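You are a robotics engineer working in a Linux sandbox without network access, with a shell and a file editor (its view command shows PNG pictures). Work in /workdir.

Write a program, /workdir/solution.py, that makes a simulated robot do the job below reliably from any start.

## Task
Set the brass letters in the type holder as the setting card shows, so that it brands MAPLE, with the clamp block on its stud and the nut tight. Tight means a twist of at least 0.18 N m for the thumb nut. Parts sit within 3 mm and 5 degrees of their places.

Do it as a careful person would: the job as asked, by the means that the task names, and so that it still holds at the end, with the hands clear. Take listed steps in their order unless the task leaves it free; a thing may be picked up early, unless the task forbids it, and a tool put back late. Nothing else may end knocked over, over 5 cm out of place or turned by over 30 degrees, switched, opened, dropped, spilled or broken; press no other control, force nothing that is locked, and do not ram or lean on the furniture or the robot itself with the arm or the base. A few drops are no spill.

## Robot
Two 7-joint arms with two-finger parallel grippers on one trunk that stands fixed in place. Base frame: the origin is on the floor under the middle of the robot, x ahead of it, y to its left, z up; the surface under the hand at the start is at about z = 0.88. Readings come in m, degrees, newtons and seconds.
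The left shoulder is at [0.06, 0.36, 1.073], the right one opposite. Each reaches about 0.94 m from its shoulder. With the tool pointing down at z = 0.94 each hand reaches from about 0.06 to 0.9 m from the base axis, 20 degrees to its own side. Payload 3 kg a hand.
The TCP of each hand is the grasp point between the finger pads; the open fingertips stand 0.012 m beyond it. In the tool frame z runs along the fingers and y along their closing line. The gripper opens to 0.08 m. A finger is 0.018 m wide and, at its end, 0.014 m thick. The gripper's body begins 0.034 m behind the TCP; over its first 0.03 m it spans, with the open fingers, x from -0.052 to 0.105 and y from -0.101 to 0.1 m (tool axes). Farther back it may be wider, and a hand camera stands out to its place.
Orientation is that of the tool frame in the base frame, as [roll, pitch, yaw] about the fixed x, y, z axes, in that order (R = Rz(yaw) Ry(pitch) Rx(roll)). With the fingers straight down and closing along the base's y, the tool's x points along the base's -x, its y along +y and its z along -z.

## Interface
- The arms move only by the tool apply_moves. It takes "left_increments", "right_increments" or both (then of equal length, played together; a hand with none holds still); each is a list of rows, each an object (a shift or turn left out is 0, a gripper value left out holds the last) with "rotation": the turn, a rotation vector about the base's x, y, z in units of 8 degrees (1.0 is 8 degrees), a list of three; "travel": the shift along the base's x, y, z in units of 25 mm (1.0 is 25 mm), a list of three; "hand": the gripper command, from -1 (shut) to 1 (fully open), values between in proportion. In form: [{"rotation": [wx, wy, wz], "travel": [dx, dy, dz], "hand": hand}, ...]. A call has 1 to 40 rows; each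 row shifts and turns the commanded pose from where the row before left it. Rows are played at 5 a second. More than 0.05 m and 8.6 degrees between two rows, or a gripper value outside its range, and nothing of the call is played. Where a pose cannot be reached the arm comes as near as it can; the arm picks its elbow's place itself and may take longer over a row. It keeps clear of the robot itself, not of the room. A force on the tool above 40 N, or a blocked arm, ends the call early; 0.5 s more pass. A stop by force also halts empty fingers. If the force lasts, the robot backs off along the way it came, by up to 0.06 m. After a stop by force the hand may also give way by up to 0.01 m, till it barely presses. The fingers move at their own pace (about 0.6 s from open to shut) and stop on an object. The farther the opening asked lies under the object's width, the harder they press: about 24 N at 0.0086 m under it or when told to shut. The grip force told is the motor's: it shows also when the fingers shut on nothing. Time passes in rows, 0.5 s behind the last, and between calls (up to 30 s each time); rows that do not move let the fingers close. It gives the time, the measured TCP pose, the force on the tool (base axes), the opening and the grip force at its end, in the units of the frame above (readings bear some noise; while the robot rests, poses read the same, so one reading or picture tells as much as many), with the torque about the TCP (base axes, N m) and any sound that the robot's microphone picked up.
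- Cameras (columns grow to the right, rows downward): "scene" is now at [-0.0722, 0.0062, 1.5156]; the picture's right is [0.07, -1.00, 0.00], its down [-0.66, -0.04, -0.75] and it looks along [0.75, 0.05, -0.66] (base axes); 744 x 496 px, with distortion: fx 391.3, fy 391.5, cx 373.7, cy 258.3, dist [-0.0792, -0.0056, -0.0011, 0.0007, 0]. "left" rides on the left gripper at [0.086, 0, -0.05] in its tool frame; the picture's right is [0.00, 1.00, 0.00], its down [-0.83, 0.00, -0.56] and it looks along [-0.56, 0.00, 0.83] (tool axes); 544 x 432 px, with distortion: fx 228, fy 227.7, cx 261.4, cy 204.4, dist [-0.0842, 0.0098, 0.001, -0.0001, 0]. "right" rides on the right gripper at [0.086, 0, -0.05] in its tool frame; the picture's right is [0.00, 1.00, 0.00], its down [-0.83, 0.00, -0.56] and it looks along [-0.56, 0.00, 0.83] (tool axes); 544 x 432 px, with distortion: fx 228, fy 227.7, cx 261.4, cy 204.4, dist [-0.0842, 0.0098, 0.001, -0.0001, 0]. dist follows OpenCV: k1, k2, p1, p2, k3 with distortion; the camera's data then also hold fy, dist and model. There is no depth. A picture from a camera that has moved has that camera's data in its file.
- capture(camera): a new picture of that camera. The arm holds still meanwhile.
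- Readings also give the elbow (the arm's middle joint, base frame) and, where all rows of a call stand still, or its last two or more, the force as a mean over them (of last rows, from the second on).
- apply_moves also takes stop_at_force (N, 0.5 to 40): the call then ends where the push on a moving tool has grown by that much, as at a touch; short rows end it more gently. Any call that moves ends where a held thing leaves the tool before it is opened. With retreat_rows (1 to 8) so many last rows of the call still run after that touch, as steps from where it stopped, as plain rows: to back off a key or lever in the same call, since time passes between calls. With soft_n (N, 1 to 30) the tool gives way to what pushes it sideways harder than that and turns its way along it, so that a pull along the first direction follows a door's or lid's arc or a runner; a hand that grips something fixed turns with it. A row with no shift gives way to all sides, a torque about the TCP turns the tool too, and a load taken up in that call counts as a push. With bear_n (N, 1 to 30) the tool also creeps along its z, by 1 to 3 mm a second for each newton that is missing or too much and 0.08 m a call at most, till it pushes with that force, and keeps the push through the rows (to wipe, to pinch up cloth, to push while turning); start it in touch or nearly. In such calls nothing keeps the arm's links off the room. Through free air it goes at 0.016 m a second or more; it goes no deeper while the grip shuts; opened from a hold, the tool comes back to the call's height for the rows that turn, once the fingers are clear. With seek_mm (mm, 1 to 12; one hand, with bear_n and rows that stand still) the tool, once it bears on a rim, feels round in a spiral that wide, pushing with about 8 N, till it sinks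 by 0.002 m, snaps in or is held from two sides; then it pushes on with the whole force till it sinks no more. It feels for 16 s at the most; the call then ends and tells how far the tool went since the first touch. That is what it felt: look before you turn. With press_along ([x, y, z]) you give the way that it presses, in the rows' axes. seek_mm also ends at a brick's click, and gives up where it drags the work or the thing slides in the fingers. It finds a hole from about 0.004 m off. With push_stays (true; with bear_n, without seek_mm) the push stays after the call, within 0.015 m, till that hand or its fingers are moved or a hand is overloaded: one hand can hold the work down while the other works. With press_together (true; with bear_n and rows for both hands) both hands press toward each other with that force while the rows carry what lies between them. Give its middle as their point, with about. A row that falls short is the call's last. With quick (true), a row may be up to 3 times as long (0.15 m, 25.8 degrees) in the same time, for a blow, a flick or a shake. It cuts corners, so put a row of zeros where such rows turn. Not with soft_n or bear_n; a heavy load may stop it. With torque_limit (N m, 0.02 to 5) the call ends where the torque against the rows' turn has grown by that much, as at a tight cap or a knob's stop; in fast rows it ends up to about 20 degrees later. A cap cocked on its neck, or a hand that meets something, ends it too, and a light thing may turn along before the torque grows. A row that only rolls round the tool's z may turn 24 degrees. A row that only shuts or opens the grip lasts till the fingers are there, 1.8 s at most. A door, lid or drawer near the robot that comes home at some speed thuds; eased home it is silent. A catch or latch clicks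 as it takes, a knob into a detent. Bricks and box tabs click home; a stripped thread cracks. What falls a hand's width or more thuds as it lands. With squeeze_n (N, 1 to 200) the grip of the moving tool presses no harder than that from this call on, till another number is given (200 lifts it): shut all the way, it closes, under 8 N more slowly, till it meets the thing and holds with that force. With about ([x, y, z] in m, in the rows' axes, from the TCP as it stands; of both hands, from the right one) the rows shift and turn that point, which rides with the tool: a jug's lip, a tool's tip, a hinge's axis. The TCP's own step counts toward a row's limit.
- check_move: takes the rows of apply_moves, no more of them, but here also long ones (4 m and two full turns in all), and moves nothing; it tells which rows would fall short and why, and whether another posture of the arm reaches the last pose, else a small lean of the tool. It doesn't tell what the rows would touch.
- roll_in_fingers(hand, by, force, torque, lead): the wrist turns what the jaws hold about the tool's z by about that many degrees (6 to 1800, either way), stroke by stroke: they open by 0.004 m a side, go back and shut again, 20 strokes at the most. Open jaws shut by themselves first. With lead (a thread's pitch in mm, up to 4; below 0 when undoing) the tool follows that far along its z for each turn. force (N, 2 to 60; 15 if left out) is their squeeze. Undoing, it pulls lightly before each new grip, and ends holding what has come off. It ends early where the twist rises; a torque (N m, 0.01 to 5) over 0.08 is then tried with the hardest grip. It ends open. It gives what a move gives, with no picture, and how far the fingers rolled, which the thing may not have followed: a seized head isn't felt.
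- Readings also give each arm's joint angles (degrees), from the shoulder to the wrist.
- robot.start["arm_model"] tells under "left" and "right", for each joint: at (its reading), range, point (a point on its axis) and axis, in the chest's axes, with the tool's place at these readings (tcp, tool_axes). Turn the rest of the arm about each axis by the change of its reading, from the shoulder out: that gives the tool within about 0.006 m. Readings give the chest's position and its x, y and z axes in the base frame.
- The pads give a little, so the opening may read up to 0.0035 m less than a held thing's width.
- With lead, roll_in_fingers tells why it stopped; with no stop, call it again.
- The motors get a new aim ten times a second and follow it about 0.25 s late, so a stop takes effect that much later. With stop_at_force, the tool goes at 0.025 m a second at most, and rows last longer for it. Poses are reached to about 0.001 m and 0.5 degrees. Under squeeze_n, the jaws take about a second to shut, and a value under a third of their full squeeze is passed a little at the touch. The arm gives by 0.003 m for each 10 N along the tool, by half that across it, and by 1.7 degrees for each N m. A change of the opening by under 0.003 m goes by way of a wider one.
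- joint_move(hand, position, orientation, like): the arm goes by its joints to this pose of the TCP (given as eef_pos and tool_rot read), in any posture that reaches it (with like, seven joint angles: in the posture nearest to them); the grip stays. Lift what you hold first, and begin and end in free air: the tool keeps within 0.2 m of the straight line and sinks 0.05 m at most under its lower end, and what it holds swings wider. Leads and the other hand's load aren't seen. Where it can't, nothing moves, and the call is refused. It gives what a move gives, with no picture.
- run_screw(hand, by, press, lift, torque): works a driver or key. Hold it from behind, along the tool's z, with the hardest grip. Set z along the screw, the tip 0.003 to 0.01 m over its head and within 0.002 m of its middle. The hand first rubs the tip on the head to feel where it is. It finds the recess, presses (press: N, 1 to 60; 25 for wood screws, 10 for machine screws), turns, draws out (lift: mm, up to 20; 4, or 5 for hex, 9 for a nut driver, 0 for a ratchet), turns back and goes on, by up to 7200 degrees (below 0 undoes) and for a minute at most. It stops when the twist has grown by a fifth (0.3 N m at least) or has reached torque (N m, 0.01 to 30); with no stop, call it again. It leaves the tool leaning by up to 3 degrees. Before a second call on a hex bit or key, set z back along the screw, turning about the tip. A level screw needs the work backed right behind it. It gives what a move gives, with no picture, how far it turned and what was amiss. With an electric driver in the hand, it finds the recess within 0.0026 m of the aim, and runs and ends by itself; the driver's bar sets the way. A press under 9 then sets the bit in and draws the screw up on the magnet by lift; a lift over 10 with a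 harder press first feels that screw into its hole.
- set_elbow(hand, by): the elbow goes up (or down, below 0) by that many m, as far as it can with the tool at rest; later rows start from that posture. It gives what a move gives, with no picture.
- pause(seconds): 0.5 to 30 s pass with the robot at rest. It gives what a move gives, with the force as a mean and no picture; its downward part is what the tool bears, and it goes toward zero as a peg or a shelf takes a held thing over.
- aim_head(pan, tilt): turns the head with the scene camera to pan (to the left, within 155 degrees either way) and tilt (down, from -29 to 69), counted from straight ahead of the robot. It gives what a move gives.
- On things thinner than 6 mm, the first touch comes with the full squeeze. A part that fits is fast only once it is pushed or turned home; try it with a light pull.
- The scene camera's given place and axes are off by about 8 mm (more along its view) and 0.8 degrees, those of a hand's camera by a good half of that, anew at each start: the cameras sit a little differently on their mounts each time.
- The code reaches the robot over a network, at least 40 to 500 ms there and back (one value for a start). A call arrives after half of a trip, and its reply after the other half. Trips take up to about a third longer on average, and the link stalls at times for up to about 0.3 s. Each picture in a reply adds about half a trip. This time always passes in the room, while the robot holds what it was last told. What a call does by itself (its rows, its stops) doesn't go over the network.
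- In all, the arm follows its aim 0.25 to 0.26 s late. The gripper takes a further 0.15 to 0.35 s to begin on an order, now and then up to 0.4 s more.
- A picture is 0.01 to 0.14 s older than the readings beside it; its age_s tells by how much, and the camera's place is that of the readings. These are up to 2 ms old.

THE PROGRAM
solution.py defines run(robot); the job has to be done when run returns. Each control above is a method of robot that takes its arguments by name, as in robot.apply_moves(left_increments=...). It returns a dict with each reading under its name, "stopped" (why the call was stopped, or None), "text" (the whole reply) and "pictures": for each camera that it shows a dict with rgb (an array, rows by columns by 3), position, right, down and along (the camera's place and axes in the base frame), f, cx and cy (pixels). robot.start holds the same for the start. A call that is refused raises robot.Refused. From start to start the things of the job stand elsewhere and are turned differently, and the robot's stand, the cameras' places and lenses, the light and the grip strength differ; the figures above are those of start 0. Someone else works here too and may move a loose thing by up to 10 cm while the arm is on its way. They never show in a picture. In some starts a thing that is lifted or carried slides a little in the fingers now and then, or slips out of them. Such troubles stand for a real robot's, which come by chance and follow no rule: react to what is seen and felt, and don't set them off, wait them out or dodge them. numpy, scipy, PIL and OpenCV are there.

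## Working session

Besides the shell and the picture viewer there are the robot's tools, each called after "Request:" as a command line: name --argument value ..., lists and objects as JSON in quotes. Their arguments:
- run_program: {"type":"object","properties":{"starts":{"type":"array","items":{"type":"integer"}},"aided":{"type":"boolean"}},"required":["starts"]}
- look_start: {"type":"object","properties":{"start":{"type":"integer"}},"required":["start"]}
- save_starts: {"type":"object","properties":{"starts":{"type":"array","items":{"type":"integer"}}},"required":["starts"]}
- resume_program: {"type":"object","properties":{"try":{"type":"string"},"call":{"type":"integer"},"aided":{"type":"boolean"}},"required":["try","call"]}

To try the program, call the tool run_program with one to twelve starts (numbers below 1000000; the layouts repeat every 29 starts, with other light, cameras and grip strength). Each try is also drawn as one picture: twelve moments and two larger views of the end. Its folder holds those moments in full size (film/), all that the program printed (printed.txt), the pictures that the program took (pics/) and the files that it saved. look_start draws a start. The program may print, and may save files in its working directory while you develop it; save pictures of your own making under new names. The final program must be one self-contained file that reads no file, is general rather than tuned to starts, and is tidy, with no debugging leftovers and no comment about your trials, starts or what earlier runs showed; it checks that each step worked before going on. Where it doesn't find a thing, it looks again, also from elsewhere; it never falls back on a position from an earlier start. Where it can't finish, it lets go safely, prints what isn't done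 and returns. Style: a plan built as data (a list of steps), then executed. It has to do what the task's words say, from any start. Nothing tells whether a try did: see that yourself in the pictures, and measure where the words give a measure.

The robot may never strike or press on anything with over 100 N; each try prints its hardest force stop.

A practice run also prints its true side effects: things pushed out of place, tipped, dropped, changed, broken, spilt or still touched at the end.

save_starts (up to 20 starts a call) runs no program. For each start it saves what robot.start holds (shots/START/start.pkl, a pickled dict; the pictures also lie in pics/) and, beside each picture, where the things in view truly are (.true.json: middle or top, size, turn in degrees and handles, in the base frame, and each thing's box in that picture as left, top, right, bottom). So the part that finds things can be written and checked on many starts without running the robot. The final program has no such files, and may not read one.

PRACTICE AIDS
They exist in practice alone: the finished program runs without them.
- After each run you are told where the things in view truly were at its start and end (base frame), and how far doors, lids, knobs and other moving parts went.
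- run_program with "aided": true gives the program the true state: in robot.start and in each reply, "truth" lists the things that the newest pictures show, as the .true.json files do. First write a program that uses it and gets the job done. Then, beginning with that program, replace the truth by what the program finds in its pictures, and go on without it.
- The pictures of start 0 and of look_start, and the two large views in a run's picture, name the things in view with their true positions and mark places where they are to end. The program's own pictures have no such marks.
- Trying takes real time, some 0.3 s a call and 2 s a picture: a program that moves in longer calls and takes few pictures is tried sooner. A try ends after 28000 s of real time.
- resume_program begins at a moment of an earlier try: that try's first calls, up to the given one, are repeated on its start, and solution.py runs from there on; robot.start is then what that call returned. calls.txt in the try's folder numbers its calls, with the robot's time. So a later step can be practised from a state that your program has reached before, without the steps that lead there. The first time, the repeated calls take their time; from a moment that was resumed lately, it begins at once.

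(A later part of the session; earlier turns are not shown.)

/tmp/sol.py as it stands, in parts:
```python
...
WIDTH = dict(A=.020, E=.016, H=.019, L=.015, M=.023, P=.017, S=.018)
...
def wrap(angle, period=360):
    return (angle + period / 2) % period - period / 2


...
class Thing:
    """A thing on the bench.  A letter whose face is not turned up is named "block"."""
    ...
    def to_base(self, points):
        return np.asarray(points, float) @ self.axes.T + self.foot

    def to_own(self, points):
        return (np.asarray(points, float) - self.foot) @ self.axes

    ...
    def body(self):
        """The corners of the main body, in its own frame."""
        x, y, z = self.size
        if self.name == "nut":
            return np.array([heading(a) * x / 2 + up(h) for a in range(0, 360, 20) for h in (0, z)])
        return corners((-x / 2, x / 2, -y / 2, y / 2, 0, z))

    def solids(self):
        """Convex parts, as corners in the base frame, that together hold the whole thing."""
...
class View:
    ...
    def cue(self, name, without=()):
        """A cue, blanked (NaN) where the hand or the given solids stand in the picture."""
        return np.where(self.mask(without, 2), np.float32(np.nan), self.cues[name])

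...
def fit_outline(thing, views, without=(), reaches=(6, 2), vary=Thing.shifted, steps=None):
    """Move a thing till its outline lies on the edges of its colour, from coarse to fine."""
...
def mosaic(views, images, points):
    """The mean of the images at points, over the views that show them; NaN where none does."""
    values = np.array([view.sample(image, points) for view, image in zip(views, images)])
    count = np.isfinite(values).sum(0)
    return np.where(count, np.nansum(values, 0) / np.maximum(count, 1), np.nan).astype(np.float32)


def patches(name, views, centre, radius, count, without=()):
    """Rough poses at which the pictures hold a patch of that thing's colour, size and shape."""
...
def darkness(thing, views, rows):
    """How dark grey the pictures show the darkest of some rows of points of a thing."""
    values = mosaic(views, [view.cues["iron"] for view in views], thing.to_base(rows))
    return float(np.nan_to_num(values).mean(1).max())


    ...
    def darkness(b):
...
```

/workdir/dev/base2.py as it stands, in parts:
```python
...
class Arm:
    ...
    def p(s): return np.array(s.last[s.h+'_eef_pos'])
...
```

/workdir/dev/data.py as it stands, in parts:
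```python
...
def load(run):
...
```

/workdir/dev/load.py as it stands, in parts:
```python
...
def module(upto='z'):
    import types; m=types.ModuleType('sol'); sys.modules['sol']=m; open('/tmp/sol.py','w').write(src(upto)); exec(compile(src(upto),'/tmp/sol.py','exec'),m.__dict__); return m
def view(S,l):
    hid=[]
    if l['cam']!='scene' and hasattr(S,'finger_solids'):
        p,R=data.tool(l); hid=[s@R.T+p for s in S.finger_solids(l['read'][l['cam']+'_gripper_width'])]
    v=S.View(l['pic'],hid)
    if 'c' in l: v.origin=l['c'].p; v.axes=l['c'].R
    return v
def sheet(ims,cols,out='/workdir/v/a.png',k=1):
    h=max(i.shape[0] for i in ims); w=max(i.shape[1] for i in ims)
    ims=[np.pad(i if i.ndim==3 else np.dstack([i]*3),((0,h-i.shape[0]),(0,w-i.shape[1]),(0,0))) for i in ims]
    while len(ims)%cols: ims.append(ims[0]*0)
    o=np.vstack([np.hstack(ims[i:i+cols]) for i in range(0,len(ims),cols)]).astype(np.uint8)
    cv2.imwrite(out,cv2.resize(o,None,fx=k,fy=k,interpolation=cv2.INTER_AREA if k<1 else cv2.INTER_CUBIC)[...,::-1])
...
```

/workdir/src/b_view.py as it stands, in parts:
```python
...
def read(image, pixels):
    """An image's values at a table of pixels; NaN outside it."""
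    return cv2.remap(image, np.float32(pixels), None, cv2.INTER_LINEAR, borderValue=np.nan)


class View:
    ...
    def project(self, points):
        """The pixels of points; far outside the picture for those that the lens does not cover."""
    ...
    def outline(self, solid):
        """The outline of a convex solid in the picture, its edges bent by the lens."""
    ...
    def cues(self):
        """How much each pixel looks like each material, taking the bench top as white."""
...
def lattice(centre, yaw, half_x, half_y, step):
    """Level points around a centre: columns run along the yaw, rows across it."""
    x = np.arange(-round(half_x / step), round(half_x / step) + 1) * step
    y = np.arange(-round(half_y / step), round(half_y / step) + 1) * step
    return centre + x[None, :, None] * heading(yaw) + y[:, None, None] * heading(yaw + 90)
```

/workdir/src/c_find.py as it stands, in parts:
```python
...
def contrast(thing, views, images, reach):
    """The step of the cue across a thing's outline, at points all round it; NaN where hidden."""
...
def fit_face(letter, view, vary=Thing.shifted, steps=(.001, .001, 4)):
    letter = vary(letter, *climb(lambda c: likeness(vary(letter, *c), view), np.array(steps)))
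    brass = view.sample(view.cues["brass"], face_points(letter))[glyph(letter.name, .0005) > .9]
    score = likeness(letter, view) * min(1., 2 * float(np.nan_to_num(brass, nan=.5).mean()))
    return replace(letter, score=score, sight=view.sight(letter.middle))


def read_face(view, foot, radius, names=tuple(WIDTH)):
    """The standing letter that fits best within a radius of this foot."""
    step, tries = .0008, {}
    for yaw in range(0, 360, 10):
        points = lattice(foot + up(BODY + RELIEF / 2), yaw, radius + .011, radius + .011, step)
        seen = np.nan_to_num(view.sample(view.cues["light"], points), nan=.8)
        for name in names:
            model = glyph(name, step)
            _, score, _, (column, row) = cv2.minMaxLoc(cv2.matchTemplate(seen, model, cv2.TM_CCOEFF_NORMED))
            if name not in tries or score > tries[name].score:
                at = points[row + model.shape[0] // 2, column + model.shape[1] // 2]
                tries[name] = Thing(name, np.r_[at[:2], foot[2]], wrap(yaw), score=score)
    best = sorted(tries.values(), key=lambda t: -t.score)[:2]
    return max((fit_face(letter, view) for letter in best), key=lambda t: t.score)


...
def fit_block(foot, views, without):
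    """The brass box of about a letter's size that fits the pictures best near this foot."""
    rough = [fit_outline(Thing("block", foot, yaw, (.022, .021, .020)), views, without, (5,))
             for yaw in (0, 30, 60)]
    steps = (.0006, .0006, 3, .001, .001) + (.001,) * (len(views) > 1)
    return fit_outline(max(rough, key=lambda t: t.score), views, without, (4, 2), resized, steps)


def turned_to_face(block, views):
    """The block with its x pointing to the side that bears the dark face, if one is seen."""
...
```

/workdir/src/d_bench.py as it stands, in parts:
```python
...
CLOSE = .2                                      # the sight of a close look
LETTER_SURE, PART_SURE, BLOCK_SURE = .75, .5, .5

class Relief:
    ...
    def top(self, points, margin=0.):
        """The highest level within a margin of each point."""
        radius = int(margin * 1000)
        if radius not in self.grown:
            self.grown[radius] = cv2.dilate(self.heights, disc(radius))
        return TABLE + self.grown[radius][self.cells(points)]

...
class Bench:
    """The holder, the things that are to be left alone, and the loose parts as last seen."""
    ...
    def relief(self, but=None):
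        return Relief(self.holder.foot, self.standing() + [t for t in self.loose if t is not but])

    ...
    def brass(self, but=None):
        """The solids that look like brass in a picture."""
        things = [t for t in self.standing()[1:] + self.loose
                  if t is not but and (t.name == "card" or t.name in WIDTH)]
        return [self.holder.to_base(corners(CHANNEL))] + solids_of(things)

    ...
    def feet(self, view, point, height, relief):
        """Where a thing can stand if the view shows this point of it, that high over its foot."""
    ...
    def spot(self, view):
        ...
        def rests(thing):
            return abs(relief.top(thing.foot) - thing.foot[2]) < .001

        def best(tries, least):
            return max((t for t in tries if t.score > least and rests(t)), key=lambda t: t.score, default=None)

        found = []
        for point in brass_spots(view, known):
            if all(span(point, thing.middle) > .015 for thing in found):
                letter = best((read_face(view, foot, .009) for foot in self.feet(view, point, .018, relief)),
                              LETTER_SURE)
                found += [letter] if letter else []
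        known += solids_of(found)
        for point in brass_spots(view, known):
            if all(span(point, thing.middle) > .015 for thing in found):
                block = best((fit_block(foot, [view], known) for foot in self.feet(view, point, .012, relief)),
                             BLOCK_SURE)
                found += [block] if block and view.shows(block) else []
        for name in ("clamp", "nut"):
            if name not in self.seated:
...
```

```bash
cd /workdir; python - <<'E'
s=open('src/c_find.py').read()
s=s.replace('''def read_face(view, foot, radius, names=tuple(WIDTH)):
    """The standing letter that fits best within a radius of this foot."""
''','''def read_faces(view, foot, radius, names=tuple(WIDTH)):
    """The standing letters that fit best within a radius of this foot."""
''').replace('''    best = sorted(tries.values(), key=lambda t: -t.score)[:2]
    return max((fit_face(letter, view) for letter in best), key=lambda t: t.score)
''','''    best = sorted(tries.values(), key=lambda t: -t.score)[:3]
    return [fit_face(letter, view) for letter in best if letter.score > .5]


def stands_out(letter, view, without):
    """Whether brass ends where this letter's body ends, as far as other brass leaves that to be seen."""
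    steps = contrast(letter, [view], [view.cue("brass", without)], 3)
    return np.nansum(steps) >= .3 * np.isfinite(steps).sum()
''')
open('src/c_find.py','w').write(s)
s=open('src/d_bench.py').read()
s=s.replace('''            return abs(relief.top(thing.foot) - thing.foot[2]) < .001
''','''            under = relief.top(lattice(thing.foot, thing.yaw, .005, .005, .005))
            return max(abs(under[1, 1] - thing.foot[2]), under.max() - thing.foot[2]) < .001
''').replace('''                letter = best((read_face(view, foot, .009) for foot in self.feet(view, point, .018, relief)),
                              LETTER_SURE)
''','''                letter = best((letter for foot in self.feet(view, point, .018, relief)
                               for letter in read_faces(view, foot, .009)
                               if stands_out(letter, view, known)), LETTER_SURE)
''').replace("LETTER_SURE, PART_SURE, BLOCK_SURE = .75, .5, .5","LETTER_SURE, PART_SURE, BLOCK_SURE = .75, .5, .58")
open('src/d_bench.py','w').write(s)
E
cat > /tmp/t6.py <<'E'
import sys; sys.path.insert(0,'/workdir/dev')
from load import *
S=module('e'); ims=[]
for r in data.RUNS:
    L=data.load(r); T=L[0]['T']
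    mk=lambda n,k:S.Thing(n,np.array([*T[k]['centre'][:2],T[k]['foot_top_z'][0]]),T[k]['yaw'])
    for k,t in T.items():
        if not t.get('tilt') or 'letter' not in k: continue
        B=S.Bench(mk('holder','type holder')); B.loose=[mk(n[7].upper(),n) for n in T if n.startswith('letter') and not T[n]['tilt']]
        V=[view(S,l) for l in L if l['tag']==k]; t0=time.time()
        for VV in (V[:1],V[:2],V):
            b=S.turned_to_face(S.fit_block(np.array([*t['centre'][:2],.88])+[.002,-.002,0],VV,B.brass()),VV)
            print(r,k,t['yaw'],np.round((b.foot-t['centre'])*1000,1)[:2],round(b.yaw,1),np.round(np.array(b.size)*1000,1),b.face,round(b.score,2),round(time.time()-t0,1))
        for v in V:
            c=v.project(b.middle); im=cv2.resize(cv2.getRectSubPix(v.rgb,(85,85),tuple(c)),None,fx=3,fy=3,interpolation=cv2.INTER_CUBIC)
            f=lambda p:np.int32((p-c+42.5)*3-.5)
            cv2.polylines(im,[f(v.outline(b.to_base(b.body())))],True,(255,0,0)); cv2.circle(im,f(v.project(b.to_base([b.size[0]/2+.001,0,b.size[2]]))),4,(0,0,255),-1); ims.append(im)
sheet(ims,6)
E
export OMP_NUM_THREADS=1; python /tmp/t6.py & python /tmp/t3.py 2 15 > /tmp/o2 2>&1; wait; cat /tmp/o2 | cut -c1-250
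```

```text
005_start2 letter e type -100.0 [-0.3  0.5] -10.3 [24.9 15.7 20. ] False 0.74 0.5
005_start2 letter e type -100.0 [-0.8  0.5] -10.2 [25.1 15.4 21.1] False 0.76 1.1
005_start2 letter e type -100.0 [-1.   0.3] -10.2 [24.6 14.9 21.9] False 0.76 2.1
005_start4 letter e type -93.0 [-0.5 -0.5] 176.2 [25.4 15.1 20. ] False 0.86 0.3
005_start4 letter e type -93.0 [-0.9  0.1] 175.9 [24.1 15.4 21.6] False 0.82 1.1
005_start4 letter e type -93.0 [-1.5  0.3] 177.5 [23.2 15.2 22.9] False 0.83 2.1
005_start4 letter m type 178.0 [3.1 0. ] 178.8 [22.8 22.6 20. ] True 0.86 0.3
005_start4 letter m type 178.0 [2.5 0.1] 178.4 [21.6 21.8 22.7] True 0.73 0.9
005_start4 letter m type 178.0 [0.7 0.2] 178.6 [25.2 21.5 22.7] True 0.77 1.8
005_start9 letter l type -168.0 [-1.6  0.2] -165.4 [23.  21.2 20. ] True 0.81 0.3
005_start9 letter l type -168.0 [-0.6  0.2] -165.3 [24.9 21.6 14.5] True 0.82 0.9
005_start9 letter l type -168.0 [-0.6  0.1] 14.4 [25.3 21.4 14.5] True 0.79 1.7
005_start15 letter a type 9.0 [ 2.6 -0.4] 164.1 [22.8 22.3 20. ] True 0.74 0.3
005_start15 letter a type 9.0 [ 2.7 -0.4] 163.0 [23.2 22.1 19.6] True 0.69 0.9
005_start15 letter a type 9.0 [ 2.4 -0.5] 162.8 [23.2 21.8 19.9] True 0.71 1.7
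005_start2 [] 2
  ? 2 block near S 1 z0.888 s0.74 sight0.47 [0.08 0.12]
  ? 2 block near P 2 z0.880 s0.74 sight0.37 [-0.07  0.07]
  ? 5 block near S 4 z0.888 s0.78 sight0.14 [0.08 0.12]
  ? 8 block near S 4 z0.888 s0.74 sight0.49 [0.08 0.11]
  ? 10 block near S 1 z0.888 s0.61 sight0.34 [0.08 0.11]
  ? 16 block near M 133 z0.880 s0.58 sight0.35 [-0.25  0.03]
  ? 16 block near M 70 z0.880 s0.64 sight0.30 [-0.19  0.03]
  ? 17 block near S 2 z0.888 s0.74 sight0.47 [0.08 0.11]
  miss [] time/view 4.7
   letter 0.2 15 d [0.3 0.6] yaw [0.5 1.4] s [0.9  0.95];   letter 0.6 47 d [0.5 1.1] yaw [0.7 3.4] s [0.76 0.9 ];
   block 0.2 3 d [1.2 1.3] yaw [0.4 0.5] s [0.74 0.77];   block 0.6 10 d [0.8 3.3] yaw [1.3 2.7] s [0.68 0.81];
   clamp 0.2 2 d [0.5 0.5] yaw [0.2 0.3] s [0.87 0.87];   clamp 0.6 7 d [0.4 1. ] yaw [0.2 0.5] s [0.73 0.76];
   nut 0.2 1 d [1.1 1.1] yaw [0. 0.] s [0.68 0.68];   nut 0.6 8 d [1.6 2. ] yaw [0. 0.] s [0.73 0.84];
005_start15 [] 2
  ? 2 block near S 2 z0.888 s0.77 sight0.49 [0.08 0.12]
  ? 5 block near M 1 z0.880 s0.68 sight0.25 [0.08 0.06]
  ? 7 block near M 1 z0.880 s0.69 sight0.24 [0.08 0.06]
  ? 9 block near L 3 z0.880 s0.71 sight0.48 [-0.1   0.17]
  ? 10 block near M 1 z0.880 s0.64 sight0.28 [0.08 0.06]
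  ? 12 block near S 3 z0.888 s0.81 sight0.45 [0.08 0.11]
  ? 14 block near E 140 z0.880 s0.65 sight0.31 [-0.19  0.03]
  ? 15 block near S 1 z0.888 s0.75 sight0.50 [0.08 0.12]
  miss [(5, 'A', 0.19), (7, 'nut', 0.22)] time/view 4.9
   letter 0.2 22 d [0.2 0.6] yaw [0.2 1.1] s [0.85 0.96];   letter 0.6 47 d [0.4 0.9] yaw [0.8 3.8] s [0.76 0.87];
   block 0.2 4 d [2.4 3.8] yaw [25.7 26.2] s [0.67 0.74];   block 0.6 9 d [3.  4.5] yaw [22.3 26. ] s [0.63 0.72];
   clamp 0.2 1 d [0.5 0.5] yaw [0.2 0.2] s [0.86 0.86];   clamp 0.6 8 d [0.7 1. ] yaw [0.4 0.6] s [0.86 0.88];
   nut 0.2 2 d [0.7 0.7] yaw [0. 0.] s [0.74 0.8 ];   nut 0.6 7 d [1.4 1.8] yaw [0. 0.] s [0.72 0.8 ];
```

View /workdir/v/a.png

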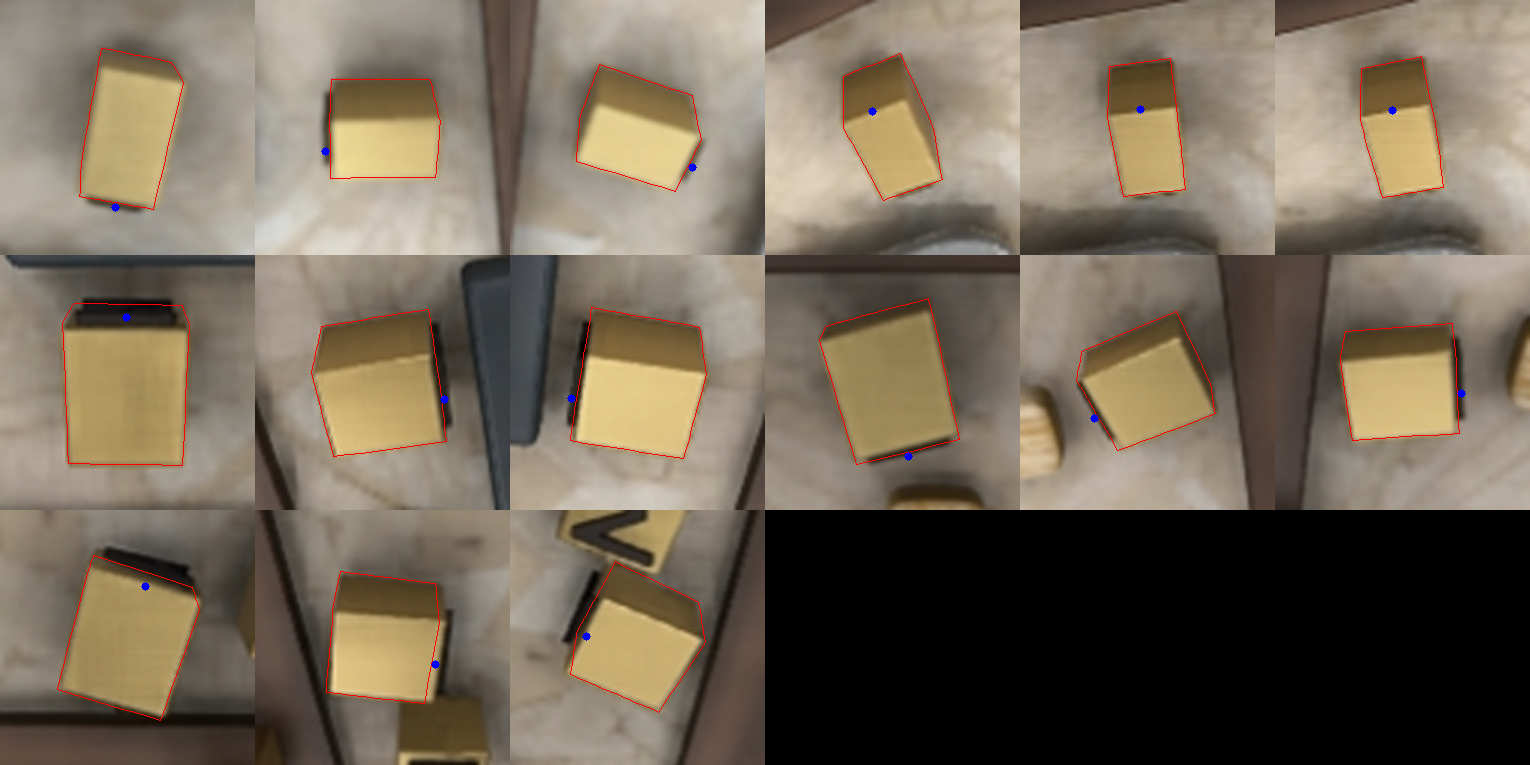

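```bash
cd /workdir; cat > /tmp/t7.py <<'E'
import sys; sys.path.insert(0,'/workdir/dev')
from load import *
S=module('e')
for r in ('2','9','15','18'):
    r='005_start'+r; L=data.load(r); T=L[0]['T']
    V=[view(S,l) for l in L if l['tag'] in('survey','cal')]; V=[V[0],V[4],V[1],V[2],V[3]] if not r.endswith('18') else V[4:]
    mk=lambda n,k:S.Thing(n,np.array([*T[k]['centre'][:2],.88]),T[k]['yaw'])
    h=mk('holder','type holder'); c=mk('card','setting card')
    print(r,S.darkness(c,V,[[(x,-.0255,.0225) for x in np.linspace(.041,.053,5)]]),S.fit_outline(c,V,h.solids(),(8,3)).score)
    print([(np.round(c.to_own(p.foot)[:2],3),S.wrap(p.yaw-c.yaw,180),round(p.score,2)) for p in S.patches('card',V,h.foot,.42,6,h.solids())])
    print(np.round(S.mosaic(V,[v.cues['iron'] for v in V],c.to_base([[(x,-.0255,.0225) for x in np.linspace(.03,.07,11)]])),2))
E
python /tmp/t7.py
```

```text
005_start2 0.8460265398025513 0.8689082810858718
[(array([ 0.55 , -0.271]), -36.0, 0.53), (array([-0.024, -0.024]), -11.0, 0.49), (array([0.476, 0.246]), 24.0, 0.3), (array([0.181, 0.018]), 89.0, 0.29), (array([ 0.48 , -0.229]), -21.0, 0.29), (array([0.319, 0.065]), -71.0, 0.27)]
[[0.   0.19 0.99 0.94 0.89 0.8  0.55 0.   0.   0.   0.  ]]
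005_start9 0.6174824237823486 0.727610518292683
[(array([ 0.61 , -0.046]), -18.0, 0.56), (array([-0.002, -0.024]), 2.0, 0.46), (array([0.116, 0.165]), -23.0, 0.34), (array([0.144, 0.241]), -68.0, 0.31), (array([ 0.514, -0.026]), -3.0, 0.3), (array([0.363, 0.43 ]), 42.0, 0.26)]
[[0.05 0.11 0.65 0.67 0.6  0.6  0.63 0.   0.   0.   0.  ]]
005_start15 0.9195896983146667 0.9049413080650619
[(array([-0.023, -0.026]), -13.0, 0.51), (array([0.146, 0.109]), -53.0, 0.38), (array([ 0.568, -0.193]), -28.0, 0.36), (array([0.373, 0.049]), 12.0, 0.34), (array([0.443, 0.304]), 32.0, 0.31), (array([0.181, 0.317]), 87.0, 0.27)]
[[0.   0.02 0.9  0.91 0.91 0.94 0.81 0.07 0.   0.   0.  ]]
005_start18 0.745667576789856 0.89704701682048
[(array([-0.026, -0.026]), -12.0, 0.52), (array([ 0.509, -0.221]), -27.0, 0.51), (array([0.206, 0.105]), 78.0, 0.32), (array([0.472, 0.261]), 23.0, 0.31), (array([0.217, 0.035]), -47.0, 0.27), (array([0.299, 0.036]), 33.0, 0.27)]
[[0.   0.22 0.7  0.83 0.76 0.71 0.58 0.   0.   0.   0.  ]]
```

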